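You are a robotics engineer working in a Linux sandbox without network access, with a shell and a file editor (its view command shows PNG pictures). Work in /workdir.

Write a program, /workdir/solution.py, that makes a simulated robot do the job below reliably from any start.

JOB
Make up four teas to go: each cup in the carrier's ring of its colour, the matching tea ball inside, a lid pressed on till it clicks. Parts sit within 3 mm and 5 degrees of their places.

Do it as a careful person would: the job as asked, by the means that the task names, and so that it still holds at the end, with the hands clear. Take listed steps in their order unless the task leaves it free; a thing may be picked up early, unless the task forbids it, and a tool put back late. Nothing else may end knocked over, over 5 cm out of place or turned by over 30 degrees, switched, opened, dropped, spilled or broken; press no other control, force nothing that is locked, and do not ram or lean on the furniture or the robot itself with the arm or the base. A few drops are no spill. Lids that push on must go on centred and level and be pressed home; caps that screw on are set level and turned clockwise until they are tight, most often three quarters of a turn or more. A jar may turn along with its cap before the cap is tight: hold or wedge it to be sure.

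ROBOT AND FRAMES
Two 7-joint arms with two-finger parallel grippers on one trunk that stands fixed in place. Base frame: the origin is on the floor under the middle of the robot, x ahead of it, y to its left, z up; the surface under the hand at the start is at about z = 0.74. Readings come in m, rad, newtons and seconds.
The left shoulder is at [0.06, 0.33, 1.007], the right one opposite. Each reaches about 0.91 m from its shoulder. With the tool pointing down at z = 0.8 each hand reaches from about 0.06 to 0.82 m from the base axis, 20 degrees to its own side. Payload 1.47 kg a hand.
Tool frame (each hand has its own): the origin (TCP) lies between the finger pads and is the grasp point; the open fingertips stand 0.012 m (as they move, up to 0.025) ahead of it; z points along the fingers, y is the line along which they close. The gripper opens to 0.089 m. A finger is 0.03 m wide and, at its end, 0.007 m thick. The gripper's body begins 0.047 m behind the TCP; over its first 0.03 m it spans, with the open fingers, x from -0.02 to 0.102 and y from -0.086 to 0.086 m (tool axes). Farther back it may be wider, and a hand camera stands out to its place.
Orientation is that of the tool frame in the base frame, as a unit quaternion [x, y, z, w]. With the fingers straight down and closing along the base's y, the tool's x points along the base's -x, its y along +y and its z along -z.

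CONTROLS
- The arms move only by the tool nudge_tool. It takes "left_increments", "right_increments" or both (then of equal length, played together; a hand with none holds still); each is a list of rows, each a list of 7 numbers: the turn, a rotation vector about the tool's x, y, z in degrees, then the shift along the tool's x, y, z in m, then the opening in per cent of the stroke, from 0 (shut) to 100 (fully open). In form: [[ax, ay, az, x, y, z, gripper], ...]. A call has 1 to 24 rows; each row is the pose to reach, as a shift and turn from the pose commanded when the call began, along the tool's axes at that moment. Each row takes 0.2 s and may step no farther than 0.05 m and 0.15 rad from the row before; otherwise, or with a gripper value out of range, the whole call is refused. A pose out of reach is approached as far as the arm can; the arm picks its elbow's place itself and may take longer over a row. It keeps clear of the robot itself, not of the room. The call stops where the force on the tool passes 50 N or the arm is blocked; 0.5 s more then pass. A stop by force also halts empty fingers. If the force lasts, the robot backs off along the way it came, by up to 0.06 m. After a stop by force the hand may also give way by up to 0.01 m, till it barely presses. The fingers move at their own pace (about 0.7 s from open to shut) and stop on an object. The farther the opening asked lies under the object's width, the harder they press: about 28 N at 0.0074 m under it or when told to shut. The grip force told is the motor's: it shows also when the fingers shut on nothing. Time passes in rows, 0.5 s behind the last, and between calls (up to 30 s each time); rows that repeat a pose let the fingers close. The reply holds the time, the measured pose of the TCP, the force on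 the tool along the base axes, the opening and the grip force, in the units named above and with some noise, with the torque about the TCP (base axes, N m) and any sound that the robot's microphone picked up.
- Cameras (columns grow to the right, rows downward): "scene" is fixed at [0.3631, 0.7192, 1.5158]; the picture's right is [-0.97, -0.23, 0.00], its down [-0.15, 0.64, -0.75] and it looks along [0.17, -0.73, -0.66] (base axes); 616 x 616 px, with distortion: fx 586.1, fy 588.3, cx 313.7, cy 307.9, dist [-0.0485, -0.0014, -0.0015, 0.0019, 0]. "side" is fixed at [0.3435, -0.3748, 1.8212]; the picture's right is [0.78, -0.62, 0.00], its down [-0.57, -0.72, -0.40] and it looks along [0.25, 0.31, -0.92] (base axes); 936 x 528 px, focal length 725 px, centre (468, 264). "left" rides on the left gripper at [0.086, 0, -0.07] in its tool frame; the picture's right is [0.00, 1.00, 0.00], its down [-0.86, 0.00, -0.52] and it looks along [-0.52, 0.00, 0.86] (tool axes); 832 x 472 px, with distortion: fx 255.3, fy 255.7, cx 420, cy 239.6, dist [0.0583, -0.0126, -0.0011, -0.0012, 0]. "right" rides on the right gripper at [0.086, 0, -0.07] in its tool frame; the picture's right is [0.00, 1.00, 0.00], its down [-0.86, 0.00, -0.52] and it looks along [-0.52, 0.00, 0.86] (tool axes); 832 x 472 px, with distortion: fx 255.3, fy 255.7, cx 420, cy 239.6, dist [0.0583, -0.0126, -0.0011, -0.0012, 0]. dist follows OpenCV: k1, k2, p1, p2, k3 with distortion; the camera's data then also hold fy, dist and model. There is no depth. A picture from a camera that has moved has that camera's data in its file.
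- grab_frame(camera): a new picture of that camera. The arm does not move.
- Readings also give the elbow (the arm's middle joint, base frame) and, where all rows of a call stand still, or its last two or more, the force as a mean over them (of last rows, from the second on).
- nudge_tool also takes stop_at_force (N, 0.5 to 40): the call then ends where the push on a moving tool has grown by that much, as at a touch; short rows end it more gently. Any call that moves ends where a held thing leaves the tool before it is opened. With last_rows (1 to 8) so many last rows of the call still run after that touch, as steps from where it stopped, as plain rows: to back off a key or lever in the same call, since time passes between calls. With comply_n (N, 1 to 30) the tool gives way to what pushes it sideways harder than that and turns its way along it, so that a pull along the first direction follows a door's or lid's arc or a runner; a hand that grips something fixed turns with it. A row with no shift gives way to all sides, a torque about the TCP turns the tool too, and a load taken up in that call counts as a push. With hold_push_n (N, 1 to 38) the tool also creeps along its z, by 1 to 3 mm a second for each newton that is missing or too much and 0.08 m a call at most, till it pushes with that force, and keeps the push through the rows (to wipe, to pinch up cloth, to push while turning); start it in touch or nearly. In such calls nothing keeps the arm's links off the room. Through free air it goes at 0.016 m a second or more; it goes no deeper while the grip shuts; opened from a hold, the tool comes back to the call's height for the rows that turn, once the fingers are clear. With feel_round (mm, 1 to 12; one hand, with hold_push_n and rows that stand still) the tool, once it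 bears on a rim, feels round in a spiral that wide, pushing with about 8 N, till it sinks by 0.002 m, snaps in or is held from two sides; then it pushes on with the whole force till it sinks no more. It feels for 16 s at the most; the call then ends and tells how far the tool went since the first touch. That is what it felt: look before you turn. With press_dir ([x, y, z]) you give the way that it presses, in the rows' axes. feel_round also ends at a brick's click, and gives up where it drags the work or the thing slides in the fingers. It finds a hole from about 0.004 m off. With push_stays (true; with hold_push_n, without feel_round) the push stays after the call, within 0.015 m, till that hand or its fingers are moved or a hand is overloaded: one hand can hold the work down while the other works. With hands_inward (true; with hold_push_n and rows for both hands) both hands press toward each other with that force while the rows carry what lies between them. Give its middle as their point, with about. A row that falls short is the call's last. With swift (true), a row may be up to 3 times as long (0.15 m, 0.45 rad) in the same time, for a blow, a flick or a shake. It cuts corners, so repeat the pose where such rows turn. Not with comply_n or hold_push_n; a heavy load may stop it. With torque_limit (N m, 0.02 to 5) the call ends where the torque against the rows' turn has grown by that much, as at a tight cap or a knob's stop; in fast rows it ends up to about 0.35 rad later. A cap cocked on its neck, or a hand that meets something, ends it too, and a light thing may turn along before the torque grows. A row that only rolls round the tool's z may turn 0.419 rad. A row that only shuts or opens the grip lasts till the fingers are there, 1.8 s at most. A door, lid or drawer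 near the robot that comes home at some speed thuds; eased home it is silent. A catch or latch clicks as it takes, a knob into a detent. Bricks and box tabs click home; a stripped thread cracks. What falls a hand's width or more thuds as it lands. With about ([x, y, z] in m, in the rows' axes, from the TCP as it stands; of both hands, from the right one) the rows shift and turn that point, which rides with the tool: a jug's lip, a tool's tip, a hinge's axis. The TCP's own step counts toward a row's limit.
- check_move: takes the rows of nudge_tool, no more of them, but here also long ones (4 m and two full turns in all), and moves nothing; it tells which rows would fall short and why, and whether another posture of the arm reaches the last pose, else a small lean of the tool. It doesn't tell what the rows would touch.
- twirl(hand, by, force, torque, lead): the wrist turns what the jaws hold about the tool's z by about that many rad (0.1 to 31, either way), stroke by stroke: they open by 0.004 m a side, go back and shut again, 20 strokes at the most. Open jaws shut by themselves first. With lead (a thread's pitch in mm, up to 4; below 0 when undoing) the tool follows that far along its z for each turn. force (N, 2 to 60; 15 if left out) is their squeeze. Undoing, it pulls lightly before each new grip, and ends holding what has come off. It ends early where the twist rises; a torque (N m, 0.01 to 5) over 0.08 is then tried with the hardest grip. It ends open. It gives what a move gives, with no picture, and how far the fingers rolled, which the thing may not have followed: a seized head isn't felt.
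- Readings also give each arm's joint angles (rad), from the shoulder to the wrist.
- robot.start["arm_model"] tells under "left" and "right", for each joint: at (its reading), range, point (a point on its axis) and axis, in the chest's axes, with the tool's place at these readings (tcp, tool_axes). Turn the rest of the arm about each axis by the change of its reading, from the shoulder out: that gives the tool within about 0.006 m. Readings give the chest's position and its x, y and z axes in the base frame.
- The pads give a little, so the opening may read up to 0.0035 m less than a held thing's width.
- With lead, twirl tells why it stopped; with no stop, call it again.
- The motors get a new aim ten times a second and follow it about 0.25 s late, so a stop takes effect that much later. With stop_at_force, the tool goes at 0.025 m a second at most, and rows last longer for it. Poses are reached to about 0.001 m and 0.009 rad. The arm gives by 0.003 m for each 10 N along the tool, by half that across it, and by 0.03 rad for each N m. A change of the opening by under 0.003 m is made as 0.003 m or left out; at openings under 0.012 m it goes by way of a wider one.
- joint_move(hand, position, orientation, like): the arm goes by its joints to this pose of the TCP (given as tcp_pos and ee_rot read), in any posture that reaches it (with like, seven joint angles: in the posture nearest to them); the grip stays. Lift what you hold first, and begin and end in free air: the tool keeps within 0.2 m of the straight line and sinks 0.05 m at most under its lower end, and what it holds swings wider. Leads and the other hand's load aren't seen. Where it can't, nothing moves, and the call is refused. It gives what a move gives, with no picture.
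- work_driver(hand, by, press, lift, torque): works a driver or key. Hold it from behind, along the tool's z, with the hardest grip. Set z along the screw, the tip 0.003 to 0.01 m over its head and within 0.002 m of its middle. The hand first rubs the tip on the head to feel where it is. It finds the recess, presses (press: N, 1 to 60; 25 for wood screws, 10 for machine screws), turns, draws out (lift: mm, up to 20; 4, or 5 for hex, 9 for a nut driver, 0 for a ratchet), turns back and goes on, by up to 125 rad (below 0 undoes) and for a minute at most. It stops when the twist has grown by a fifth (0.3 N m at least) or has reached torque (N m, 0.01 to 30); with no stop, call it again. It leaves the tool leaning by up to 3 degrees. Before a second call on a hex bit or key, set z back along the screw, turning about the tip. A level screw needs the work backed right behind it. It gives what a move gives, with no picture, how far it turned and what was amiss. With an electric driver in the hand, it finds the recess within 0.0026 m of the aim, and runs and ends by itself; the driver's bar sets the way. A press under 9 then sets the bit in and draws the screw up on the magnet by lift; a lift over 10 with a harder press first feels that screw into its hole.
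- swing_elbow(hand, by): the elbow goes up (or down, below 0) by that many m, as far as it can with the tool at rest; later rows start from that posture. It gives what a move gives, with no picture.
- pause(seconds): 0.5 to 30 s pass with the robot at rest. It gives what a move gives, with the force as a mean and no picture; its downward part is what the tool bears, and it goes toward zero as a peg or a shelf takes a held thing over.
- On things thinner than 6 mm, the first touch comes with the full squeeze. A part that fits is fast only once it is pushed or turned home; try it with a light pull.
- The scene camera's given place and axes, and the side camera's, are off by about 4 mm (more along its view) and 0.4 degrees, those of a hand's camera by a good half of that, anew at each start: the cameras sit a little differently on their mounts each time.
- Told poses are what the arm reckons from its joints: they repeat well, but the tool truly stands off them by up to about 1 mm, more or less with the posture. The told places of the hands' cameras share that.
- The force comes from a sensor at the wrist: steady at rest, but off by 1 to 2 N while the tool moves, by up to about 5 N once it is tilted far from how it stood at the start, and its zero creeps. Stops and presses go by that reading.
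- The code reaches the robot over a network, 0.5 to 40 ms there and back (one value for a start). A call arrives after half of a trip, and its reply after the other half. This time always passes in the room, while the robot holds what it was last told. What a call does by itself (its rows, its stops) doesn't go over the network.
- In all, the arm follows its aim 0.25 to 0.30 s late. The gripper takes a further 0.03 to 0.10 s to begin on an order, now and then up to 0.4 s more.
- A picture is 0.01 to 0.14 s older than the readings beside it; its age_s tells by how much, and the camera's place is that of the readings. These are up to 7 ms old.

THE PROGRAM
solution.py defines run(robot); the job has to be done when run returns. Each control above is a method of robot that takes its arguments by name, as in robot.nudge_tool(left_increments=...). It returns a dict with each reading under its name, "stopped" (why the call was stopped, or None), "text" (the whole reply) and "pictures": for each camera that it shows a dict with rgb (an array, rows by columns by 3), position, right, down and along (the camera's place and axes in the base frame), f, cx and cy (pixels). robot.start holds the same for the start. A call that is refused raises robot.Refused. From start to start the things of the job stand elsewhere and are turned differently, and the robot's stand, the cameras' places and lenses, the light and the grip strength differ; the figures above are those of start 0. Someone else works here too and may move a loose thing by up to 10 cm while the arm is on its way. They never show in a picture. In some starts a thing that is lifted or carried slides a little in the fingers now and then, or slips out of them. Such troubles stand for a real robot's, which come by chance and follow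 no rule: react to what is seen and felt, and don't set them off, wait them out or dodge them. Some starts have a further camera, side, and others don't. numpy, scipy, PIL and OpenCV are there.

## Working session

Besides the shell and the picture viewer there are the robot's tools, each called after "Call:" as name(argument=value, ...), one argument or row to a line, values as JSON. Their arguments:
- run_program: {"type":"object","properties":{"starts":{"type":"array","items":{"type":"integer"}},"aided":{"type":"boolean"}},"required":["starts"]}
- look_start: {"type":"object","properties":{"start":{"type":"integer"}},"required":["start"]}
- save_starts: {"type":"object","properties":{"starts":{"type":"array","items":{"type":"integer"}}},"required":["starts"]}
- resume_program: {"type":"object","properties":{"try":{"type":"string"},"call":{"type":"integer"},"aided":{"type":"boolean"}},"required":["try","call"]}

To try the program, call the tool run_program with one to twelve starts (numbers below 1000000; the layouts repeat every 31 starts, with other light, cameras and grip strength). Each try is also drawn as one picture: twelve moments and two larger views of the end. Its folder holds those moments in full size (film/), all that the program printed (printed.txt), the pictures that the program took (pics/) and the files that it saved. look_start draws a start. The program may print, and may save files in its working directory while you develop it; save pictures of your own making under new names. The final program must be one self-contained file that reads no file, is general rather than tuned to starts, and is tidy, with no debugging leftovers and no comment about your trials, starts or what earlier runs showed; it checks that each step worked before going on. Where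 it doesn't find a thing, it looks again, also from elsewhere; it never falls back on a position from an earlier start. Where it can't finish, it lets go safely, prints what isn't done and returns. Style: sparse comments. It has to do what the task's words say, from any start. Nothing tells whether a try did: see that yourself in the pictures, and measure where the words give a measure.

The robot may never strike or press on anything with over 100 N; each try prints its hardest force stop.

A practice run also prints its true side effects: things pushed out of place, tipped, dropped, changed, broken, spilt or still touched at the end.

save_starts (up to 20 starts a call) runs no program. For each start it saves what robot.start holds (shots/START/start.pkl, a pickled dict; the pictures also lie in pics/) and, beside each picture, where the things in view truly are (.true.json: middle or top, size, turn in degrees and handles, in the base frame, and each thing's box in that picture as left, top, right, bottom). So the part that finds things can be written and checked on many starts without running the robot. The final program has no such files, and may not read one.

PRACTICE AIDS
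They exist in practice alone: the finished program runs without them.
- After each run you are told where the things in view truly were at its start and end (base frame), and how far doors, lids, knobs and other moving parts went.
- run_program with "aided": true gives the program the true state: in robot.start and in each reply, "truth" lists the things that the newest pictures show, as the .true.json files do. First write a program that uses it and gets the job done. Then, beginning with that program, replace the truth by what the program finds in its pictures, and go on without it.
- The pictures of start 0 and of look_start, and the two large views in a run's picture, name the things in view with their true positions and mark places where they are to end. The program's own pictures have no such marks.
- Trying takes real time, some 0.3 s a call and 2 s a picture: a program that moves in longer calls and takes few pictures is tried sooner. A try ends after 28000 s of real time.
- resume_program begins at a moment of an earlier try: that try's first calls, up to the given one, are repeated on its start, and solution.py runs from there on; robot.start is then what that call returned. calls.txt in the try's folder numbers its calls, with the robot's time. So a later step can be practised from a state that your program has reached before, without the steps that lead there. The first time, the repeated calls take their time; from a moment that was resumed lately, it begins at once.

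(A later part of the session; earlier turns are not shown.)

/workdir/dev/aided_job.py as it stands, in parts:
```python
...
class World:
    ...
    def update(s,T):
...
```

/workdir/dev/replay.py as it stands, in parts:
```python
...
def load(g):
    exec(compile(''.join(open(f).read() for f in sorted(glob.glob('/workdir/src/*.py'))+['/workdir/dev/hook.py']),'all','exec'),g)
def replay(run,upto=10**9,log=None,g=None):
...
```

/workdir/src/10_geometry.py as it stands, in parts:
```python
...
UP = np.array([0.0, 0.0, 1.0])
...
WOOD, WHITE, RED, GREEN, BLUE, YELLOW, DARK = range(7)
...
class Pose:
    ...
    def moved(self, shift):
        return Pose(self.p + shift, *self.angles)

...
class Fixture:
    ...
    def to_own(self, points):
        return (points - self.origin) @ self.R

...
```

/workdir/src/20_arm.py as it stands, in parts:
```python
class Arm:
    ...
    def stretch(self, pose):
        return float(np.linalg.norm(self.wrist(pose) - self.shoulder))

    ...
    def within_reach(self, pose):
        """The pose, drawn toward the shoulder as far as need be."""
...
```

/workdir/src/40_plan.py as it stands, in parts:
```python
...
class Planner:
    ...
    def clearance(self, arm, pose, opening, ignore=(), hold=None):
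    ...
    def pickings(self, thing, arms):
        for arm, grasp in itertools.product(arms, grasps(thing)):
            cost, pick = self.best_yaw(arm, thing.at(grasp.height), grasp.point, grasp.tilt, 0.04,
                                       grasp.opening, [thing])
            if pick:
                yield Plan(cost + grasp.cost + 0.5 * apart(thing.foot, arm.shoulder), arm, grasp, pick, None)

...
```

```bash
cd /workdir && cat src/40_plan.py
```

```text
# A grasp puts the point at `height` on the part's axis at `point` of the tool frame.
Grasp = namedtuple("Grasp", "style tilt height point width opening shut cost")
BALL_TILT = deg(10.5)
RELEASE = {"rim": 0.076, "boss": 0.062, "knob": 0.013, "body": 0.04}
Plan = namedtuple("Plan", "cost arm grasp pick spot")


def grasps(thing):
    """The ways to take an upright part from above."""
    if thing.kind == "cup":
        for tilt, depth in itertools.product(deg([0, 8, 15, 22, 30, 37, 44, 50, 58]), (0.019, 0.009)):
            yield Grasp("rim", tilt, 0.0695, (0, 0, fingertip(0.056) - depth), 0.056, 0.08, 0.051,
                        tilt + 0.6 * (depth < 0.01))
    elif thing.kind == "lid":
        for tilt in deg([0, 5, 10, 14, 18, 25, 32, 40, 48]):
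            aside = -0.009 * min(1, tilt / deg(25))
            yield Grasp("boss", tilt, 0.011 + (0.0155 + aside) * np.sin(tilt), (aside, 0, fingertip(0.047)),
                        0.047, 0.066, 0.039, 2 * tilt)
    else:
        for tilt in deg([0, 4, 8, 10, 12, 14, 16, 19, 22, 26]):
            yield Grasp("knob", tilt, 0.0236, (-0.02 * tilt, 0, fingertip(0.008)), 0.008, 0.024, 0.0,
                        5 * tilt + 3 * (tilt > BALL_TILT))
        for tilt in deg([0, 15, 25, 32, 39, 45, 51, 58]):
            aside = -0.009 * min(1, tilt / deg(30))
            yield Grasp("body", tilt, 0.0105, (aside, 0, fingertip(0.025) - 0.005), 0.025, 0.044, 0.0, 0.5 + tilt)


def pose_for(point_in_world, point_in_tool, *angles):
    pose = Pose((0, 0, 0), *angles)
    return pose.moved(point_in_world - pose.R @ np.asarray(point_in_tool))


def lift_of(thing, seat):
    """How far above its place a part has to be before it can come in from the side."""
    if seat is None:
        return 0.03
    return {"cup": 0.044, "ball": 0.079, "lid": 0.022}[thing.kind]


class Planner:
    def __init__(self, world, arms):
        self.world, self.arms = world, arms

    def clearance(self, arm, pose, opening, ignore=(), hold=None):
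        points = pose.to_world(hand_points(round(opening, 3)))
        if hold:
            points = np.vstack([points, hold.thing.placed(pose.to_world(hold.foot), pose.R @ hold.axis).outline()])
            ignore = (*ignore, hold.thing)
        wrist = arm.wrist(pose)
        forearm = np.array([wrist, wrist + 0.1 * unit(arm.shoulder + 0.3 * UP - wrist)])
        low = points[points[:, 2] < TABLE + 0.15]
        gap = min(0.05, points[:, 2].min() - TABLE + 0.02, forearm[0, 2] - 0.055 - TABLE)
        for body in self.world.obstacles():
            near = points if isinstance(body, Card) else low
            if body in ignore or not len(near) or (isinstance(body, Thing) and apart(body.foot, pose.p) > 0.4):
                continue
            gap = min(gap, body.distance(near).min(), body.distance(forearm).min() - 0.055)
        return gap

    def best_yaw(self, arm, point, in_tool, tilt, lift, opening, ignore, yaws=None, after=None):
        """The cheapest pose that has the tool's point at this point, and that can be left upward."""
        middle = arm.outward(point)
        if yaws is None:
            yaws = middle + deg(np.arange(-120, 121, 15) if tilt < deg(12) else np.arange(-84, 85, 6))
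        options = []
        for yaw in yaws:
            pose = pose_for(point, in_tool, yaw, tilt)
            stretch = max(arm.stretch(pose), arm.stretch(pose.moved(lift * UP)))
            if stretch <= MAX_STRETCH:
                options.append((0.12 * (yaw - middle) ** 2 + 15 * max(0, stretch - EASY_STRETCH)
                                + (0.1 * abs(yaw - after.yaw) if after else 0), pose))
        best = (np.inf, None)
        for cost, pose in sorted(options, key=lambda option: option[0]):
            if cost >= best[0]:
                break
            cost += 12 * max(arm.strain(step) for step in (after or pose).steps_to(pose, 0.06, 0.35))
            if cost >= best[0]:
                continue
            gap = min(self.clearance(arm, pose.moved(up * UP), opening, ignore) for up in (0, 0.025))
            cost += 100 * max(0, 0.018 - gap)
            if gap > 0.002 and cost < best[0]:
                best = (cost, pose)
        return best

    def setting(self, arm, hold, foot, seat, after):
        """The cheapest pose that stands the held thing upright with its foot at this place."""
        ignore = [hold.thing] + [thing for thing in self.world.things if seat and thing.seat == seat]
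        if seat and hold.thing.kind == "ball":
            ignore.append(self.world.carrier)
        return self.best_yaw(arm, foot, hold.foot, hold.lean[0], lift_of(hold.thing, seat),
                             hold.width + 0.014, ignore, after=after)

    def pickings(self, thing, arms):
        for arm, grasp in itertools.product(arms, grasps(thing)):
            cost, pick = self.best_yaw(arm, thing.at(grasp.height), grasp.point, grasp.tilt, 0.04,
                                       grasp.opening, [thing])
            if pick:
                yield Plan(cost + grasp.cost + 0.5 * apart(thing.foot, arm.shoulder), arm, grasp, pick, None)

    def direct(self, thing, seat, arms):
        """The best way to take a part and put it into its seat in one go."""
        best = None
        for plan in sorted(self.pickings(thing, arms), key=lambda plan: plan.cost):
            if best and plan.cost >= best.cost:
                break
            if plan.grasp.style == "body" or plan.grasp.tilt > deg(31 if thing.kind == "cup" else 27):
                continue
            hold = hold_of(thing, plan.pick, plan.grasp.width)
            cost = plan.cost + self.setting(plan.arm, hold, self.world.place_of(thing, seat), seat, plan.pick)[0]
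            if cost < (best.cost if best else np.inf):
                best = plan._replace(cost=cost)
        return best

    def staged(self, thing, seat):
        """A way to bring a part to a free spot of the table from which it can go straight to its seat."""
        goal = self.world.place_of(thing, seat)
        spots = sorted(self.world.free_spots(thing), key=lambda spot: apart(spot, thing.foot) + 0.3 * apart(spot, goal))
        plans = sorted(self.pickings(thing, self.arms), key=lambda plan: plan.cost)[:3]
        best = None
        for rank, spot in enumerate(spots):
            if min(apart(spot, arm.shoulder) for arm in self.arms) > 0.69:
                continue
            if best and rank > best[1] + 12:
                break
            for plan in plans:
                hold = hold_of(thing, plan.pick, plan.grasp.width)
                cost = plan.cost + self.setting(plan.arm, hold, spot, None, plan.pick)[0]
                if np.isfinite(cost):
                    with self.world.without(thing):
                        then = self.direct(thing.placed(spot, UP), seat, self.arms)
                    cost += (then.cost if then else np.inf) + 3 * apart(spot, thing.foot)
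                    if cost < (best[0].cost if best else np.inf):
                        best = (plan._replace(cost=cost, spot=spot), best[1] if best else rank)
                    break
        return best and best[0]

    def plan(self, thing, seat):
        direct = self.direct(thing, seat, self.arms)
        if direct and (direct.cost < 3.0 or thing.moves > 2):
            return direct
        staged = self.staged(thing, seat)
        if not direct and not staged:
            raise Trouble(f"no way to take the {thing}")
        return staged if not direct or (staged and staged.cost + 0.5 < direct.cost) else direct

    def nudging(self, thing, target, arms):
        """The best way to take hold of a part where it is seated."""
        ignore = [other for other in self.world.things if other.seat == thing.seat] + [self.world.carrier]
        plans = []
        for arm, grasp in itertools.product(arms, grasps(thing)):
            options = [(grasp, thing.at(grasp.height), None, 0.0)]
            if thing.kind == "ball":
                # In the cup the fingers have to stay in the middle of the line that they close along.
                options = []
                for yaw in arm.outward(target) + deg(np.arange(-90, 91, 15)) if grasp.style == "knob" else ():
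                    closing = heading(yaw + np.pi / 2)
                    aside = (thing.foot - target) @ closing
                    options.append((grasp._replace(opening=0.013 + 2 * abs(aside)),
                                    thing.at(grasp.height) - aside * closing, [yaw], 400 * abs(aside)))
            for grasp, point, yaws, extra in options:
                cost, pick = self.best_yaw(arm, point, grasp.point, grasp.tilt, lift_of(thing, thing.seat),
                                           grasp.opening, ignore, yaws)
                if pick:
                    plans.append(Plan(cost + extra + grasp.cost + 0.5 * apart(point, arm.shoulder), arm, grasp, pick, None))
        if not plans:
            raise Trouble(f"no way to take hold of the {thing}")
        return min(plans, key=lambda plan: plan.cost)

    def route(self, arm, goal):
        """Waypoints to the goal: up, across and down, as low as is clear."""
        start, hold = arm.pose, arm.held
        opening = max(arm.width, arm.opening)
        wanted = 0.014 if hold else 0.025
        wanted = min(wanted, self.clearance(arm, goal, opening, hold=hold) - 0.003)
        floor = max(start.p[2], goal.p[2]) if hold else max(min(start.p[2], goal.p[2]), TABLE + 0.135)
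        best = (-np.inf, None)
        for back, up in sorted(itertools.product((0, 0.06, 0.14), np.arange(0, 0.17, 0.02)), key=sum):
            ends = [end.at_height(max(floor + up, end.p[2])) for end in (start, goal)]
            across = [end.moved(back * heading(arm.outward(end.p))) for end in ends] if back else []
            way = [arm.within_reach(pose) for pose in (ends[0], *across, ends[1])]
            gap = np.inf
            for pose in (step for a, b in zip(way, way[1:]) for step in a.steps_to(b, 0.02, 0.2)):
                gap = min(gap, self.clearance(arm, arm.within_reach(pose), opening, hold=hold))
                if gap <= best[0]:
                    break
            if gap > best[0]:
                best = (gap, way)
            if gap >= wanted:
                break
        if best[0] < 0.0:
            raise Trouble("no clear way for the arm")
        stops = [start] + best[1] + [goal]
        return [b for a, b in zip(stops, stops[1:])
                if b is goal or np.linalg.norm(b.p - a.p) + np.abs(b.angles - a.angles).sum() > 0.002]
```

```bash
cd /workdir && cat src/50_job.py
```

```text
TOLERANCE = 0.0017
ATTEMPTS = 7
VANTAGE_POINTS = [(0.42, 0.2), (0.72, 0.35), (0.72, 0.1), (0.5, 0.5), (0.33, 0.0), (0.8, 0.5), (0.33, 0.4), (0.58, 0.25)]


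class Job:
    def __init__(self, robot):
        self.robot, self.world = robot, World()
        self.arms = [Arm(robot, "left"), Arm(robot, "right")]
        self.planner = Planner(self.world, self.arms)
        self.done, self.attempts = set(), Counter()

    def other(self, arm):
        return self.arms[1 - self.arms.index(arm)]

    def nearest(self, point):
        return min(self.arms, key=lambda arm: apart(arm.shoulder, point))

    def look(self, arm, survey=False):
        view = View(self.robot.grab_frame(camera=arm.side)["pictures"][arm.side], arm, self.other(arm))
        if survey:
            self.world.map_table(view)
            self.world.find_card()
        self.world.observe(view)
        return view

    def travel(self, arm, goal):
        for _ in range(2):
            stopped = arm.move(*self.planner.route(arm, goal), stride=0.03 if arm.held else 0.045, rest=1)
            self.check_hold(arm)
            if not stopped:
                return arm.settle(goal, 0.003)
            if "left the tool" not in stopped:
                break
        raise Trouble(f"the {arm.side} arm was stopped: {stopped}")

    def check_hold(self, arm):
        if arm.held and not arm.gripping:
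            raise Trouble(f"the {arm.held.thing} slipped out")

    def park(self, arm):
        place = np.array([0.44, arm.sign * 0.46, 0.99])
        pose = Pose(place, arm.outward(place))
        if arm.off(pose) > 0.01:
            self.travel(arm, pose)
        if arm.twisted:
            arm.reposture(pose)

    def call_up(self, arm):
        """Makes room for one arm to work."""
        self.park(self.other(arm))
        if arm.twisted:
            self.park(arm)

    def overlook(self, arm, point, height=0.25, survey=False):
        """Looks straight down on a point."""
        eye = np.array([point[0], point[1], TABLE + height])
        arm.opening = arm.opening if arm.held else STROKE
        pose = self.planner.best_yaw(arm, eye, CAMERA, deg(18), 0.0, arm.opening, (), after=arm.pose)[1]
        self.travel(arm, pose or arm.within_reach(pose_for(eye, CAMERA, arm.outward(eye), deg(30))))
        return self.look(arm, survey)

    def survey(self):
        """Maps the table and finds how each hand's camera sits."""
        for arm in self.arms:
            self.park(arm)
        for arm in self.arms:
            self.look(arm, survey=True)
        for arm in self.arms:
            self.call_up(arm)
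            place = np.array([0.56, arm.sign * 0.3, 1.0])
            self.travel(arm, Pose(place, arm.outward(place), deg(42)))
            self.look(arm, survey=True)
            if not self.search(lambda: self.world.carrier, (0.6, 0.0), [arm]):
                raise Trouble("the carrier was not found")
            self.calibrate(arm)
        self.search(lambda: all(self.world.count(kind) >= len(COLOURS) for kind in KINDS))

    def calibrate(self, arm):
        for _ in range(3):
            views, before = [], self.world.carrier.origin
            for turn, back in ((65, 0.125), (0, 0.17), (-65, 0.125)):
                middle = self.world.carrier.to_world(CARRIER_TOP * UP)
                yaw = arm.outward(middle) + arm.sign * deg(turn)
                self.travel(arm, arm.within_reach(pose_for(middle, (0.03, 0, back), yaw)))
                views.append(self.look(arm, survey=True))
            if apart(before, self.world.carrier.origin) < 0.015 and self.world.calibrate(arm, views):
                return

    def search(self, found, near=None, arms=None):
        """Looks from one place after another until `found` says so."""
        stops = [(arm, (x, arm.sign * y)) for arm in arms or self.arms for x, y in VANTAGE_POINTS]
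        if near is not None:
            stops = [(min(arms or self.arms, key=lambda arm: apart(arm.shoulder, near)), near)] + sorted(
                stops, key=lambda stop: apart(stop[1], near))
        while stops and not found():
            arm, point = stops.pop(0) if near is not None else stops.pop(np.argmax(
                [self.world.unexplored(point) for _, point in stops]))
            try:
                self.call_up(arm)
                self.overlook(arm, point, 0.31, survey=True)
            except Trouble:
                continue
        return found()

    def approach(self, plan, thing):
        """Brings the open fingers round a part; returns False if it is no longer where the plan had it."""
        arm, grasp, planned = plan.arm, plan.grasp, thing.foot
        self.call_up(arm)
        arm.opening = grasp.opening
        self.travel(arm, plan.pick.moved(0.04 * UP))
        if not thing.seat and not self.still_at(arm, thing, planned, 0.008):
            return False
        pick, aimed = plan.pick.moved(thing.foot - planned), thing.foot
        arm.settle(pick.moved(0.04 * UP), 0.002)
        if arm.move(pick, stride=0.01, stop_at_force=4):
            raise Trouble(f"the fingers met something on their way to the {thing}")
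        if not thing.seat and not self.still_at(arm, thing, aimed, 0.003):
            self.withdraw(arm)
            return False
        return True

    def still_at(self, arm, thing, place, within):
        if thing in self.look(arm).found and apart(thing.foot, place) < within:
            return True
        self.robot.pause(seconds=1.0)
        return False

    def take(self, plan, thing):
        arm = plan.arm
        arm.grip(plan.grasp.shut)
        if not arm.gripping:
            raise Trouble(f"the fingers shut beside the {thing}")
        hold = hold_of(thing, arm.pose, plan.grasp.width)
        arm.held = hold._replace(foot=hold.foot * [1, 0, 1])

    def aim(self, arm, foot):
        """The pose that has the held part upright with its foot at this place."""
        return pose_for(foot, arm.held.foot, arm.pose.yaw, *arm.held.lean)

    def bring_over(self, arm, seat, spot):
        """Carries the held part to above its place, which is measured anew from there."""
        world, thing = self.world, arm.held.thing
        lift = lift_of(thing, seat) * UP
        for _ in range(4):
            foot = world.place_of(thing, seat, spot)
            pose = self.planner.setting(arm, arm.held, foot, seat, arm.pose)[1]
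            if not pose:
                raise Trouble(f"no way to set the {thing} down")
            self.travel(arm, pose.moved(lift))
            view = self.look(arm)
            if not seat:
                return
            if world.carrier not in view.found:
                self.overlook(arm, world.carrier.origin, 0.31)
            elif apart(foot, world.place_of(thing, seat)) < 0.008:
                return
        raise Trouble("the carrier cannot be made out")

    def deliver(self, arm, seat, spot):
        thing = arm.held.thing
        for _ in range(3):
            self.bring_over(arm, seat, spot)
            place = self.set_down(arm, seat, spot)
            if place is not None:
                thing.foot, thing.axis, thing.seat, thing.doubt = place, UP, seat, 1.0
                return
            arm.move(arm.pose.at_height(self.aim(arm, self.world.place_of(thing, seat, spot)).p[2] + lift_of(thing, seat)),
                     stride=0.01)
            self.check_hold(arm)
        raise Trouble(f"the {thing} does not go down into its place")

    def set_down(self, arm, seat, spot):
        """Lowers the held part till it stands; returns where, or None if it did not get there."""
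        thing = arm.held.thing
        place = self.world.place_of(thing, seat, spot)
        arm.settle(self.aim(arm, place + (lift_of(thing, seat) - 0.005) * UP))
        # A tilted hand would wedge in the cup, so it lets the ball go a little short of the floor.
        short = max(0.0, 0.04 * (abs(arm.pose.tilt) - BALL_TILT - deg(1))) * bool(seat and thing.kind == "ball")
        if seat:
            if self.lower(arm, place + (short + 0.011) * UP):
                return None
            if thing.kind == "lid":
                self.look(arm)
                place = self.world.place_of(thing, seat)
            arm.settle(self.aim(arm, place + (short + 0.009) * UP), 0.0005)
        self.lower(arm, place + (short or -0.003) * UP)
        if seat and thing.kind == "lid":
            return place if self.press(arm, place) else None
        return place if arm.carried().foot[2] < place[2] + short + 0.006 else None

    def lower(self, arm, foot):
        """Brings the held part down to this place; tells whether it touched something."""
        touched = arm.move(self.aim(arm, foot), stride=0.01, rest=1, stop_at_force=2.5)
        self.check_hold(arm)
        return bool(touched)

    def press(self, arm, place):
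        """Presses the lid till it clicks; leaning inward makes up for the arm's giving way outward."""
        way = (unit(0.28 * heading(arm.outward(arm.p)) - UP) @ arm.R).tolist()
        arm.heard.clear()
        for force in (12, 18, 22, 26, 30):
            arm.stand(4, hold_push_n=force, press_dir=way)
            if "snap" in arm.heard or arm.carried().foot[2] > place[2] + 0.0045:
                break
        arm.stand(3, hold_push_n=2, press_dir=way)
        return "snap" in arm.heard

    def let_go(self, arm, style):
        arm.grip(RELEASE[style])
        arm.held = None
        self.withdraw(arm)

    def withdraw(self, arm):
        pose = arm.within_reach(arm.pose.at_height(max(arm.p[2] + 0.04, TABLE + 0.13)))
        if arm.move(pose, stride=0.02, rest=1):
            arm.move(pose, stride=0.02, rest=1)
        arm.raise_elbow()

    def choose(self, kind, seat):
        loose = self.world.loose(kind, seat)
        if not loose and not self.search(lambda: self.world.loose(kind, seat)):
            self.attempts[kind, seat] = ATTEMPTS
            raise Trouble("it was not found")
        if kind == "lid":
            return min(self.world.loose(kind, seat), key=lambda lid: apart(lid.foot, self.world.carrier.ring(seat)) + lid.misses)
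        return max(self.world.loose(kind, seat), key=lambda thing: thing.last_seen)

    def fetch(self, kind, seat):
        """Brings a part to its seat, or to a spot on the way from which it is easier to take."""
        thing = self.choose(kind, seat)
        plan = self.planner.plan(thing, seat)
        arm, goal = plan.arm, seat if plan.spot is None else None
        if not self.approach(plan, thing):
            self.overlook(arm, thing.foot)
            return
        self.take(plan, thing)
        arm.move(arm.pose.moved(0.02 * UP), stride=0.01)
        self.check_hold(arm)
        self.deliver(arm, goal, plan.spot)
        self.let_go(arm, plan.grasp.style)
        thing.moves += 1
        if goal:
            self.inspect(arm, seat)

    def recentre(self, kind, seat):
        """Slides a seated part into the middle."""
        thing = self.world.seated("lid", seat) or self.world.seated(kind, seat)
        arm = self.planner.nudging(thing, self.target(thing), self.arms).arm
        self.call_up(arm)
        if thing in self.inspect(arm, seat).found and thing not in self.done:
            plan = self.planner.nudging(thing, self.target(thing), [arm])
            self.approach(plan, thing)
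            self.take(plan, thing)
            shift = (self.target(thing) - arm.carried().foot) * [1, 1, 0]
            goal = arm.pose.moved(shift)
            for _ in range(2):
                if apart(arm.p, goal.p) > 0.0003:
                    arm.move(goal, rest=1, stop_at_force=4)
            shift = (arm.carried().foot - thing.foot) * [1, 1, 0]
            for rider in self.world.riders(thing):
                rider.foot = rider.foot + shift
            self.let_go(arm, plan.grasp.style)
            self.inspect(arm, seat)

    def target(self, thing):
        return self.world.place_of(thing, thing.seat) if thing.kind == "ball" else self.world.carrier.ring(thing.seat)

    def inspect(self, arm, seat):
        """Checks from straight above that the parts in one ring are there and centred."""
        world = self.world
        view = self.overlook(arm, world.carrier.ring(seat))
        if apart(view.origin, world.carrier.ring(seat)) > 0.02:
            view = self.overlook(arm, world.carrier.ring(seat))
        cup, ball, lid = (world.seated(kind, seat) for kind in KINDS)
        for thing in (lid,) if lid else (cup, ball):
            if thing in view.found and apart(thing.foot, self.target(thing)) < TOLERANCE:
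                self.done.add(thing)
            else:
                self.done.discard(thing)
        if ball and ball in self.done and apart(ball.foot, world.carrier.ring(seat)) > 1.4 * TOLERANCE:
            self.done.discard(lid or cup)
        return view

    def is_done(self, kind, seat):
        return self.world.seated(kind, seat) in self.done

    def recover(self):
        """Leaves each hand empty and clear after a step has failed."""
        for arm in self.arms:
            if arm.held:
                thing = arm.held.thing
                if arm.gripping:
                    self.put_aside(arm)
                    continue
                arm.held, lost = None, arm.carried().foot
                self.world.things.remove(thing)
                self.robot.pause(seconds=1.5)
                self.withdraw(arm)
                count = self.world.count(thing.kind)
                self.search(lambda: self.world.count(thing.kind) > count, lost)
            elif arm.p[2] < TABLE + 0.12:
                self.withdraw(arm)

    def put_aside(self, arm):
        thing = arm.held.thing
        arm.move(arm.pose.at_height(max(arm.p[2], TABLE + 0.13)), stride=0.02)
        for spot in sorted(self.world.free_spots(thing), key=lambda spot: apart(spot, arm.p) + apart(spot, arm.shoulder)):
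            if self.planner.setting(arm, arm.held, spot, None, arm.pose)[1]:
                self.deliver(arm, None, spot)
                break
        arm.grip(arm.held.width + 0.018)
        arm.held = None
        self.withdraw(arm)

    def next_step(self):
        for index, kind in enumerate(KINDS):
            seats = [seat for seat in COLOURS if not self.is_done(kind, seat) and self.attempts[kind, seat] < ATTEMPTS
                     and all(self.world.seated(earlier, seat) for earlier in KINDS[:index])]
            if seats:
                return kind, min(seats, key=lambda seat: (self.attempts[kind, seat] // 3, -round(self.world.carrier.ring(seat)[0], 1)))
        return None

    def run(self):
        self.survey()
        while step := self.next_step():
            self.attempts[step] += 1
            try:
                (self.recentre if self.world.seated(*step) else self.fetch)(*step)
            except Trouble as trouble:
                print(f"{COLOURS[step[1]]} {step[0]}: {trouble}")
                self.recover()


def run(robot):
    job = Job(robot)
    try:
        job.run()
        for arm in job.arms:
            job.park(arm)
    except Trouble as trouble:
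        print(f"gave up: {trouble}")
    for kind, seat in itertools.product(KINDS, COLOURS):
        if not job.is_done(kind, seat):
            print(f"not done: the {kind} of the {COLOURS[seat]} tea")
```

```bash
cd /workdir && cat dev/hook.py dev/drop.py dev/replay.py dev/show.py dev/rep.py dev/ed.py build.sh; ls runs; ls runs/019_start65 | head -20; df -h /workdir | tail -1
```

```text
# ---------------------------------------------------------------- dev hook
import pickle, time, sys, traceback
_NAME={v:k for k,v in COLOURS.items()}
class Recorder:
    def __init__(s,robot):
        s.robot=robot;s.start=robot.start;s.Refused=robot.Refused;s.f=open('rec.pkl','wb');s.n=0;s.truth=robot.start.get('truth');s.time=0
        s.dump('start',{},robot.start)
    def dump(s,name,kw,r):
        if isinstance(r,dict):
            r=dict(r);r['pictures']={k:{a:b for a,b in v.items() if a!='rgb'} for k,v in (r.get('pictures') or {}).items()}
        pickle.dump((name,kw,r),s.f);s.f.flush()
    def __getattr__(s,name):
        def call(**kw):
            try: r=getattr(s.robot,name)(**kw)
            except s.Refused as e: s.dump(name,kw,str(e));raise
            s.n+=1;s.dump(name,kw,r);s.truth=r.get('truth');s.time=r.get('time',s.time);return r
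        return call
def note(*a): print(*a,file=LOG,flush=True)
def mm(v): return ' '.join(f'{x*1000:.1f}' for x in np.atleast_1d(v))
def true_of(T,thing):
    best=None
    for t in T or []:
        n=t['name'].split()
        if n[-1]==thing.kind and _NAME.get(n[0],WHITE)==thing.colour:
            d=np.linalg.norm(np.array(t['centre'])-thing.middle)
            if best is None or d<best[0]:best=(d,t)
def instrument(robot):
    def wrap(cls,name,before=None,after=None):
        f=getattr(cls,name);f=getattr(f,'orig',f)
        def g(self,*a,**k):
            if before:before(self,*a,**k)
            r=f(self,*a,**k)
            if after:after(self,r,*a,**k)
            return r
        g.orig=f;setattr(cls,name,g)
    def looked(job,v,arm,survey=False):
        W=job.world;T=robot.truth;tag=sys._getframe(2).f_code.co_name
        if tag in('overlook','still_at'):tag=sys._getframe(3).f_code.co_name
        if tag=='g':tag=sys._getframe(4).f_code.co_name
        s=f'    #{robot.n} {tag} {arm.side[0]} n={"".join(str(sum(t.kind==k for t in W.things)) for k in KINDS)}'
        off=np.zeros(3)
        car=[t for t in T or [] if 'carrier' in t['name']]
        if W.carrier in v.found:
            s+=' car'
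            if car: off=(W.carrier.origin-car[0]['centre'])*[1,1,0];s+=f'({mm(off[:2])})'
        if arm.held:
            t=arm.held.thing;s+=f' held{"" if t in v.found else "(NOT GAUGED)"} foot[{mm(arm.held.foot)}] lev{np.degrees(arm.held.lean).round(1)}';q=true_of(T,t)
            if q: s+=f' err[{mm(t.middle-q["centre"]-off)}] tilt {np.degrees(np.arccos(min(1,t.axis[2]))):.1f}/{q["tilt"]}'
        for t in W.things:
            q=true_of(T,t)
            if t in v.found and q and not(arm.held and t is arm.held.thing):
                e=t.middle-q['centre']
                if np.linalg.norm(e)>(0.012 if survey else 0.005): s+=f' !{t} err[{mm(e)}]'
                elif t.seat and apart(t.foot,v.origin)<0.03: s+=f' {t.kind} off[{mm((t.foot-W.carrier.ring(t.seat))[:2])}] err[{mm((e-off)[:2])}]'
            elif t in v.found and t.seat and apart(t.foot,v.origin)<0.03: s+=f' {t.kind} off[{mm((t.foot-W.carrier.ring(t.seat))[:2])}]'
            elif t in v.found and T is not None and not q and not(arm.held and t is arm.held.thing): s+=f' ?{t} {t.foot[:2].round(3)}'
        note(s)
    wrap(Job,'look',after=looked)
    wrap(Job,'fetch',before=lambda j,k,s:note(f'FETCH {k} {COLOURS[s]} call {robot.n} t={robot.time:.0f}'))
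    wrap(Job,'recentre',before=lambda j,k,s:note(f'RECENTRE {k} {COLOURS[s]} call {robot.n}'))
    wrap(Job,'recover',before=lambda j:note('TROUBLE',sys.exc_info()[1],'call',robot.n,[(a.p,a.width,a.stopped) for a in j.arms]))
    wrap(Job,'approach',before=lambda j,p,t:note(f'  plan {t} {t.foot[:2].round(3)} {p.arm.side} {p.grasp.style} tilt {np.degrees(p.grasp.tilt):.0f} cost {p.cost:.2f} spot {p.spot}'),after=lambda j,r,p,t:r or note('  MOVED/UNSEEN'))
    wrap(Job,'press',after=lambda j,r,a,p:note('    pressed',r,a.heard,a.force,mm(a.carried().foot-p)))
    wrap(Job,'set_down',after=lambda j,r,a,s,p:r is not None or note('    SETDOWN FAILED',a.p,a.force,a.stopped))
    wrap(Job,'survey',after=lambda j,r:note('SURVEY',[(str(t),t.foot[:2].round(2).tolist()) for t in j.world.things],j.world.card and j.world.card.origin.round(3)))
    wrap(World,'calibrate',after=lambda w,r,a,v:note('  calib',r,mm(a.mount[:3]),np.degrees(a.mount[3:]).round(2)))
    wrap(Arm,'reposture',before=lambda a,p:note('  reposture',a.side,a.joints))
_run=run
def run(robot):
    global LOG
    LOG=open('log.txt','w');rec=Recorder(robot);instrument(rec);t0=time.time()
    try: _run(rec)
    except Exception: note('CRASH',traceback.format_exc());raise
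    note('END calls',rec.n,'robot s',round(rec.time),'real s',round(time.time()-t0),'cpu',round(time.process_time()))


# ---------------------------------------------------------------- dev: let parts fall on purpose
DROP_KINDS=("cup","ball","lid");DROP_P=1.0
_rng=None;_dropped=set();_follow=Arm.follow
def follow(arm,poses,**o):
    global _rng
    poses=list(poses)
    if _rng is None:_rng=np.random.default_rng(int(abs(arm.robot.start['left_tcp_pos'][0]*1e4+arm.robot.start['right_tcp_pos'][1]*1e6)))
    t=arm.held and arm.held.thing
    if t and sys._getframe(2).f_code.co_name=='travel' and t.kind in DROP_KINDS:
        key=(t.kind,t.colour if t.kind!='lid' else sum(x.kind=='lid' and bool(x.seat) for x in JOB.world.things))
        if key not in _dropped:
            _dropped.add(key)
            if _rng.random()<DROP_P:
                k=int(_rng.integers(0,min(20,len(poses))));poses=(poses+poses[-1:]*3)[:k+3];pc=100*arm.opening/STROKE;wide=100*min(STROKE,arm.width+0.02)/STROKE
                rows=[[*np.degrees(turn_of(arm.R.T@p.R)).tolist(),*((p.p-arm.p)@arm.R).tolist(),pc if i<k else wide] for i,p in enumerate(poses)]
                arm.read(arm.robot.nudge_tool(**{f"{arm.side}_increments":rows}));arm.stand(3);at=arm.carried(poses[k]).foot
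                arm.robot.pause(seconds=1.5)
                T=arm.robot.grab_frame(camera='scene').get('truth') or [];T=T+(arm.robot.grab_frame(camera=arm.side).get('truth') or [])
                q=true_of(T,t.placed(at*[1,1,0]+TABLE*UP))
                note(f'DROPPED {t} from {at.round(3)} (carrier gap {JOB.world.carrier.distance((at*[1,1,0]+0.75*UP)[None])[0]:.3f}) ->',q and (q['centre'],q['tilt'],q['foot_top_z']))
                return "the held thing left the tool"
    return _follow(arm,poses,**o)
Arm.follow=follow
_init=Job.__init__
def init(j,r):
    global JOB;JOB=j;_init(j,r)
Job.__init__=init
"""replay a recorded run with the present sources: python dev/replay.py run [upto]"""
import sys,os,glob,pickle,numpy as np
from PIL import Image
class Diverged(BaseException): pass
class Replay:
    class Refused(Exception): pass
    def __init__(s,run,upto=10**9):
        f=open(run+'/rec.pkl','rb');s.calls=[];s.upto=upto
        while True:
            try: s.calls.append(pickle.load(f))
            except EOFError: break
        s.start=s.calls[0][2];s.n=0;s.truth=None;s.time=0
        for k,p in s.start['pictures'].items():
            if os.path.exists(f'{run}/pics/000_{k}.png'): p['rgb']=np.array(Image.open(f'{run}/pics/000_{k}.png').convert('RGB'))
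        files=[f for f in sorted(glob.glob(run+'/pics/*.png'),key=lambda f:int(os.path.basename(f).split('_')[0])) if '/000_' not in f]
        for n,k,r in s.calls:
            if n=='grab_frame' and files: r['file']=files.pop(0)
    def __getattr__(s,name):
        def call(**kw):
            s.n+=1
            if s.n>=len(s.calls) or s.n>s.upto or s.calls[s.n][0]!=name: raise Diverged(f'call {s.n}: {name}')
            r=s.calls[s.n][2]
            if isinstance(r,str): raise s.Refused(r)
            s.truth=r.get('truth');s.time=r.get('time',s.time)
            if name=='grab_frame':
                r=dict(r);r['pictures']={k:dict(p,rgb=np.array(Image.open(r['file']).convert('RGB'))) for k,p in r['pictures'].items()}
            return r
        return call
def load(g):
    exec(compile(''.join(open(f).read() for f in sorted(glob.glob('/workdir/src/*.py'))+['/workdir/dev/hook.py']),'all','exec'),g)
def replay(run,upto=10**9,log=None,g=None):
    if g is None: g={'__name__':'x'};load(g)
    g['LOG']=log or open(os.devnull,'w');R=Replay(run,upto);g['instrument'](R);job=g['Job'](R);job.views=[]
    f=g['World'].observe;f=getattr(f,'orig',f)
    def obs(w,v): job.views.append(v);v.n=R.n;v.truth=R.truth;return f(w,v)
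    obs.orig=f;g['World'].observe=obs
    try: job.run()
    except Diverged as e: print('stopped at',e,file=g['LOG'])
    return job,g
if __name__=='__main__': replay(sys.argv[1],int(sys.argv[2]) if len(sys.argv)>2 else 10**9,sys.stdout)
"""python dev/show.py run out call[:x0,y0,x1,y1,scale] ...  : views with the world model drawn right after observe"""
import sys;sys.path.insert(0,'/workdir/dev')
from replay import *
import cv2
run,out=sys.argv[1:3];want={int(a.split(':')[0]):[float(x) for x in a.split(':')[1].split(',')] if ':' in a else [0,0,832,472,1] for a in sys.argv[3:]}
g={'__name__':'x'};load(g);ims=[]
orig=g['World'].observe
def obs(w,v):
    orig(w,v)
    if v.n in want:
        x0,y0,x1,y1,k=want[v.n];im=cv2.resize(v.image.astype(np.uint8),None,fx=k,fy=k,interpolation=cv2.INTER_CUBIC)
        if not os.environ.get('RAW'):
          for o in w.obstacles()+[None]:
            for u in (v.outlines(o.bodies()) if o else v.robot):
                cv2.polylines(im,[(((u.corners+.5)*k-.5)*16).astype(np.int32)],True,(0,255,255) if o in v.found else (255,0,255) if o else (120,120,255),1,cv2.LINE_AA,4)
        im=np.ascontiguousarray(im[int(y0*k):int(y1*k),int(x0*k):int(x1*k)]);cv2.putText(im,str(v.n),(4,16),0,.5,(255,255,0));ims.append(im)
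g['World'].observe=obs
replay(run,max(want),g=g)
cols=int(os.environ.get('COLS',2));H=max(i.shape[0] for i in ims);W=max(i.shape[1] for i in ims)
S=np.zeros((H*((len(ims)+cols-1)//cols),W*min(cols,len(ims)),3),np.uint8)
for k,i in enumerate(ims):S[k//cols*H:k//cols*H+i.shape[0],k%cols*W:k%cols*W+i.shape[1]]=i
Image.fromarray(S).save(out)
"""short report on runs made with the hook"""
import sys,re,os
for d in sys.argv[1:]:
    L=open(d+'/log.txt').read().splitlines();out=[];fetch=0;offs={}
    for l in L:
        if l.startswith('FETCH'):fetch+=1;cur=l.split()[1:3]
        if re.search('DROPPED|TROUBLE|CRASH|MOVED|FAILED|NOT GAUGED|calib False|Error',l): out.append(' '.join(cur if fetch else [])+':'+l.strip()[:170])
        if l.startswith('RECENTRE'): out.append(l)
        if 'spot [' in l: out.append(l.strip()[:100])
    n=lambda k:sum(k in l for l in L)
    print(d,'fetch',fetch,'search',n(' search '),'reposture',n('reposture'),'wrong',n(' !')+n(' ?'),L[-1][:70],'|',open(d+'/printed.txt').read().strip()[:300])
    for o in out: print('     ',o)
def sub(f,*pairs):
    f='/workdir/src/'+f if '/' not in f else f;s=open(f).read()
    for a,b in pairs:
        assert s.count(a)==1,(s.count(a),a)
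        s=s.replace(a,b)
    open(f,'w').write(s)
def between(f,a,b,new):
    f='/workdir/src/'+f if '/' not in f else f;s=open(f).read();i=s.index(a);j=s.index(b,i+1) if b else len(s)
    open(f,'w').write(s[:i]+new+s[j:])
#!/bin/bash
cd /workdir; cat src/*.py > solution.py
for f in "$@"; do cat dev/$f.py >> solution.py; done
python -m pyflakes solution.py 2>/dev/null | head; python -m py_compile solution.py && wc -l solution.py
002_start0
003_start0
004_start0
005_start0
006_start0
007_start16
007_start3
007_start6
008_start6
009_start6
010_start6
011_start34
012_start32
012_start33
012_start35
012_start36
012_start37
012_start38
012_start39
012_start40
013_start32
014_start32
015_start32
016_start32
017_start31
017_start41
017_start42
017_start43
017_start44
017_start45
018_start46
018_start47
018_start48
018_start49
018_start50
019_start63
019_start64
019_start65
019_start66
019_start73
019_start77
019_start78
019_start79
019_start80
019_start81
calls.txt
film
film.png
log.txt
pics
printed.txt
rec.pkl
solution.py
/dev/vda        252G  3.0G   79G   4% /
```

```bash
cd /workdir && ls runs/019_start65/pics | head -8; python dev/rep.py runs/019_*; cat runs/019_start65/printed.txt
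```

```text
000_left.json
000_left.png
000_right.json
000_right.png
000_scene.json
000_scene.png
000_side.json
000_side.png
runs/019_start63 fetch 13 search 0 reposture 0 wrong 0 END calls 274 robot s 393 real s 575 cpu 18 | 
      plan green ball [0.802 0.045] left body tilt 25 cost 3.71 spot [0.65 0.16 0.74]
      RECENTRE lid blue call 271
runs/019_start64 fetch 13 search 10 reposture 0 wrong 0 END calls 315 robot s 455 real s 655 cpu 23 | 
      plan lid [0.872 0.465] left boss tilt 32 cost 2.40 spot [0.74 0.43 0.74]
      RECENTRE lid green call 272
      RECENTRE lid blue call 304
runs/019_start65 fetch 17 search 0 reposture 0 wrong 0 END calls 228 robot s 330 real s 472 cpu 20 | yellow ball: no clear way for the arm
yellow ball: no clear way for the arm
yellow ball: no clear way for the arm
yellow ball: no clear way for the arm
yellow ball: no clear way for the arm
yellow ball: no clear way for the arm
yellow ball: no clear way for the arm
not done: the ball of the yellow t
      RECENTRE cup red call 112
      plan yellow ball [ 0.903 -0.182] right body tilt 45 cost 5.48 spot [ 0.68 -0.35  0.74]
      ball yellow:TROUBLE no clear way for the arm call 124 [(array([0.4385, 0.4602, 0.9888]), 0.0889, None), (array([ 0.4396, -0.4604,  0.9903]), 0.0884, None)]
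      plan yellow ball [ 0.903 -0.182] right body tilt 45 cost 5.48 spot [ 0.68 -0.35  0.74]
      ball yellow:TROUBLE no clear way for the arm call 124 [(array([0.4385, 0.4602, 0.9888]), 0.0889, None), (array([ 0.4396, -0.4604,  0.9903]), 0.0884, None)]
      plan yellow ball [ 0.903 -0.182] right body tilt 45 cost 5.48 spot [ 0.68 -0.35  0.74]
      ball yellow:TROUBLE no clear way for the arm call 124 [(array([0.4385, 0.4602, 0.9888]), 0.0889, None), (array([ 0.4396, -0.4604,  0.9903]), 0.0884, None)]
      plan yellow ball [ 0.903 -0.182] right body tilt 45 cost 5.48 spot [ 0.68 -0.35  0.74]
      ball yellow:TROUBLE no clear way for the arm call 159 [(array([0.4407, 0.4599, 0.9893]), 0.0884, None), (array([ 0.4967, -0.0529,  0.8972]), 0.0884, None)]
      plan yellow ball [ 0.903 -0.182] right body tilt 45 cost 5.48 spot [ 0.68 -0.35  0.74]
      ball yellow:TROUBLE no clear way for the arm call 159 [(array([0.4407, 0.4599, 0.9893]), 0.0884, None), (array([ 0.4967, -0.0529,  0.8972]), 0.0884, None)]
      plan yellow ball [ 0.903 -0.182] right body tilt 45 cost 5.48 spot [ 0.68 -0.35  0.74]
      ball yellow:TROUBLE no clear way for the arm call 159 [(array([0.4407, 0.4599, 0.9893]), 0.0884, None), (array([ 0.4967, -0.0529,  0.8972]), 0.0884, None)]
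      plan yellow ball [ 0.903 -0.182] right body tilt 45 cost 5.48 spot [ 0.68 -0.35  0.74]
      ball yellow:TROUBLE no clear way for the arm call 159 [(array([0.4407, 0.4599, 0.9893]), 0.0884, None), (array([ 0.4967, -0.0529,  0.8972]), 0.0884, None)]
runs/019_start66 fetch 14 search 10 reposture 0 wrong 0 END calls 302 robot s 427 real s 631 cpu 24 | 
      cup red:MOVED/UNSEEN
      plan blue ball [0.765 0.004] left body tilt 25 cost 2.29 spot [ 0.56 -0.02  0.74]
runs/019_start73 fetch 13 search 7 reposture 0 wrong 1 END calls 290 robot s 422 real s 619 cpu 23 | 
      cup yellow:MOVED/UNSEEN
      ball yellow:#152 bring_over r n=444 car(0.2 -0.2) held(NOT GAUGED) foot[-9.8 0.0 48.1] lev[13.9 -0.1] err[-0.8 -0.2 -0.6] tilt 0.0/0
runs/019_start77 fetch 13 search 0 reposture 1 wrong 0 END calls 270 robot s 387 real s 568 cpu 16 | 
      lid red:MOVED/UNSEEN
      RECENTRE lid green call 244
runs/019_start78 fetch 14 search 0 reposture 1 wrong 5 END calls 316 robot s 460 real s 672 cpu 19 | 
      plan yellow cup [0.932 0.256] left rim tilt 50 cost 3.16 spot [0.74 0.31 0.74]
      cup green:MOVED/UNSEEN
      RECENTRE cup green call 170
      RECENTRE lid red call 221
      RECENTRE lid green call 279
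runs/019_start79 fetch 13 search 0 reposture 0 wrong 1 END calls 279 robot s 402 real s 580 cpu 17 | 
      cup blue:MOVED/UNSEEN
      RECENTRE cup blue call 103
runs/019_start80 fetch 12 search 0 reposture 1 wrong 0 END calls 265 robot s 389 real s 561 cpu 16 | 
runs/019_start81 fetch 12 search 0 reposture 0 wrong 0 END calls 272 robot s 392 real s 585 cpu 16 | 
      RECENTRE lid blue call 259
yellow ball: no clear way for the arm
yellow ball: no clear way for the arm
yellow ball: no clear way for the arm
yellow ball: no clear way for the arm
yellow ball: no clear way for the arm
yellow ball: no clear way for the arm
yellow ball: no clear way for the arm
not done: the ball of the yellow tea
not done: the lid of the yellow tea
```

View /workdir/runs/019_start65/film.png

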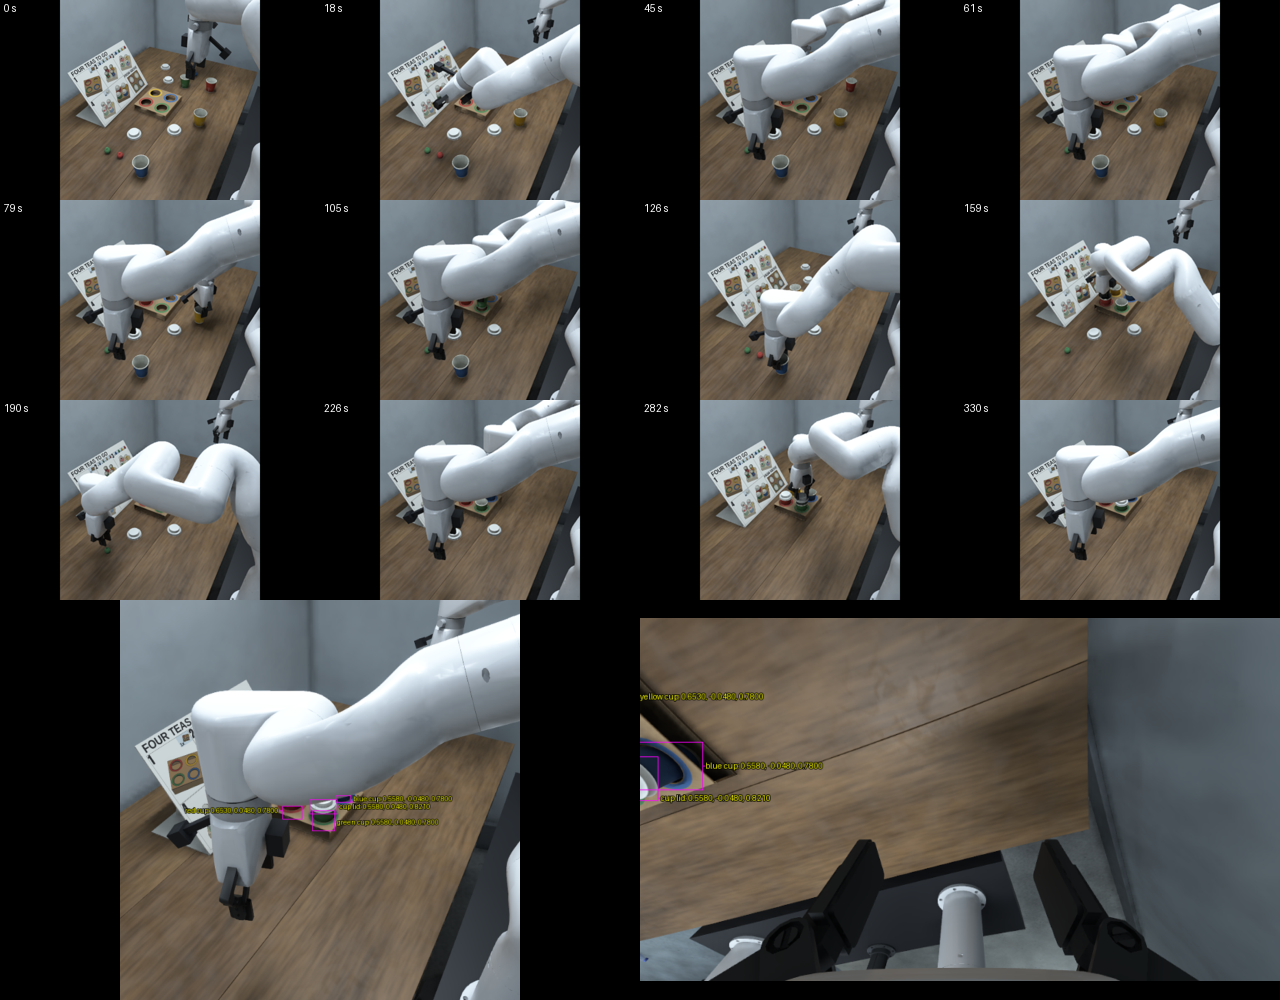

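```bash
cd /workdir && cat > /tmp/r65.py <<'E'
import sys;sys.path.insert(0,'/workdir/dev')
from replay import *
job,g=replay('runs/019_start65',124)
globals().update({k:v for k,v in g.items() if not k.startswith('__')})
W=job.world;P=job.planner
print(W.card.origin,np.degrees(W.card.yaw))
for t in W.things: print(t,t.foot.round(3),t.seat)
th=[t for t in W.things if t.kind=='ball' and t.colour==YELLOW][0]
for p in sorted(P.pickings(th,job.arms),key=lambda p:p.cost):
    print(p.arm.side,p.grasp.style,np.degrees(p.pick.angles).round(),round(p.cost,2),p.arm.stretch(p.pick),[round(P.clearance(p.arm,p.pick.moved(u*UP),p.grasp.opening,[th]),4) for u in (0,.025,.04,.08,.12)],[round(P.clearance(p.arm,p.arm.within_reach(p.pick.moved(u*UP)),p.grasp.opening,[th]),4) for u in (.04,.08,.12)])
print(W.card.to_own(th.foot))
E
python /tmp/r65.py
```

```text
yellow ball: no clear way for the arm
yellow ball: no clear way for the arm
yellow ball: no clear way for the arm
[0.755 0.073 0.   ] 1.5000000000000002
lid [0.592 0.243 0.74 ] None
blue cup [ 0.558 -0.049  0.744] 4
lid [0.443 0.129 0.74 ] None
red ball [0.654 0.047 0.749] 2
green cup [0.557 0.048 0.744] 3
red cup [0.653 0.048 0.744] 2
blue ball [ 0.551 -0.39   0.74 ] None
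lid [ 0.677 -0.245  0.74 ] None
green ball [0.631 0.382 0.74 ] None
yellow cup [ 0.653 -0.049  0.744] 5
lid [ 0.776 -0.385  0.74 ] None
yellow ball [ 0.903 -0.182  0.74 ] None
right body [214.  45.   0.] 2.97 0.6415045249453191 [np.float64(0.0089), np.float64(0.0089), np.float64(0.0089), np.float64(0.0107), np.float64(0.0123)] [np.float64(0.0089), np.float64(0.0107), np.float64(0.0123)]
right body [220.  51.   0.] 3.57 0.6394660931378882 [np.float64(0.0147), np.float64(0.0147), np.float64(0.0147), np.float64(0.0147), np.float64(0.0147)] [np.float64(0.0147), np.float64(0.0147), np.float64(0.0147)]
right body [208.  58.   0.] 4.94 0.6208225438191172 [np.float64(0.0086), np.float64(0.0086), np.float64(0.0086), np.float64(0.012), np.float64(0.014)] [np.float64(0.0086), np.float64(0.012), np.float64(0.014)]
[ 0.14097512 -0.25871905  0.74      ]
```

```bash
cd /workdir && ls shots | tr '\n' ' '; cat dev/data.py | head -30; ls shots/3 shots/3/pics; python - <<'E'
import json
print(json.dumps(json.load(open('/workdir/shots/3/pics/000_scene.true.json')))[:900])
E
```

```text
0 1 10 11 12 13 14 15 16 17 18 19 2 3 4 5 6 7 8 9 import json,glob,sys,os,pickle,numpy as np,cv2
from PIL import Image
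exec(''.join(open(f).read() for f in sorted(glob.glob('/workdir/src/*.py'))),globals())
NAME={v:k for k,v in COLOURS.items()}
START=pickle.load(open('/workdir/shots/0/start.pkl','rb'))
class FakeRobot: start=START
def setarm(a,p,R,w):
    a.p=np.array(p);a.R=np.array(R);a.width=w
    a.pose=Pose(a.p,np.arctan2(-a.R[0,1],a.R[1,1]),np.arctan2(a.R[2,0],-a.R[2,2]),-np.arcsin(a.R[2,1]))
    a.elbow=a.shoulder+[0,0,0.3]
def fake_arms():
    A={s:Arm(FakeRobot,s) for s in ('left','right')}
    for a in A.values(): park(a)
    return A
def park(a):
    p=np.array([0.44,a.sign*0.46,0.99]);setarm(a,p,Pose(p,a.outward(p)).R,0.08)
def picture(f):
    d=json.load(open(f[:-4]+'.json'));d['rgb']=np.array(Image.open(f).convert('RGB'));return d
def looks(run):
    L=[json.loads(l) for l in open(run+'/looks.jsonl')]
    F=[f for f in sorted(glob.glob(run+'/pics/*.png')) if '/000_' not in f and 'scene' not in f]
    assert len(F)==len(L),(len(F),len(L))
    for l,f in zip(L,F): l['file']=f
    return L
def view_of(l,A):
    a=A[l['side']];o=[b for b in A.values() if b is not a][0];park(o);setarm(a,l['p'],l['R'],l['width'])
    return View(picture(l['file']),a,o)
def truth_of(T):
    things=[];car=card=None
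    for t in T:
shots/3:
pics
start.pkl

shots/3/pics:
000_left.json
000_left.png
000_left.true.json
000_right.json
000_right.png
000_right.true.json
000_scene.json
000_scene.png
000_scene.true.json
000_side.json
000_side.png
000_side.true.json
{"time_s": 0.0, "things": [{"name": "red cup", "centre": [0.408, -0.272, 0.776], "size": [0.062, 0.062, 0.072], "yaw": 82.0, "tilt": 0, "foot_top_z": [0.74, 0.812], "box": [208, 306, 241, 348]}, {"name": "red tea ball", "centre": [0.569, 0.375, 0.754], "size": [0.026, 0.026, 0.029], "yaw": 90.0, "tilt": 0, "foot_top_z": [0.74, 0.769], "box": [470, 208, 481, 220]}, {"name": "yellow cup", "centre": [0.359, 0.027, 0.776], "size": [0.062, 0.062, 0.072], "yaw": 131.0, "tilt": 0, "foot_top_z": [0.74, 0.812], "box": [300, 217, 327, 257]}, {"name": "yellow tea ball", "centre": [0.903, -0.182, 0.754], "size": [0.026, 0.026, 0.029], "yaw": 47.0, "tilt": 0, "foot_top_z": [0.74, 0.769], "box": [449, 464, 465, 480]}, {"name": "green cup", "centre": [0.556, -0.235, 0.776], "size": [0.062, 0.062, 0.072], "yaw": -102.0, "tilt": 0, "foot_top_z": [0.74, 0.812], "box": [274, 338, 309, 382]}, {"name": "gree
```

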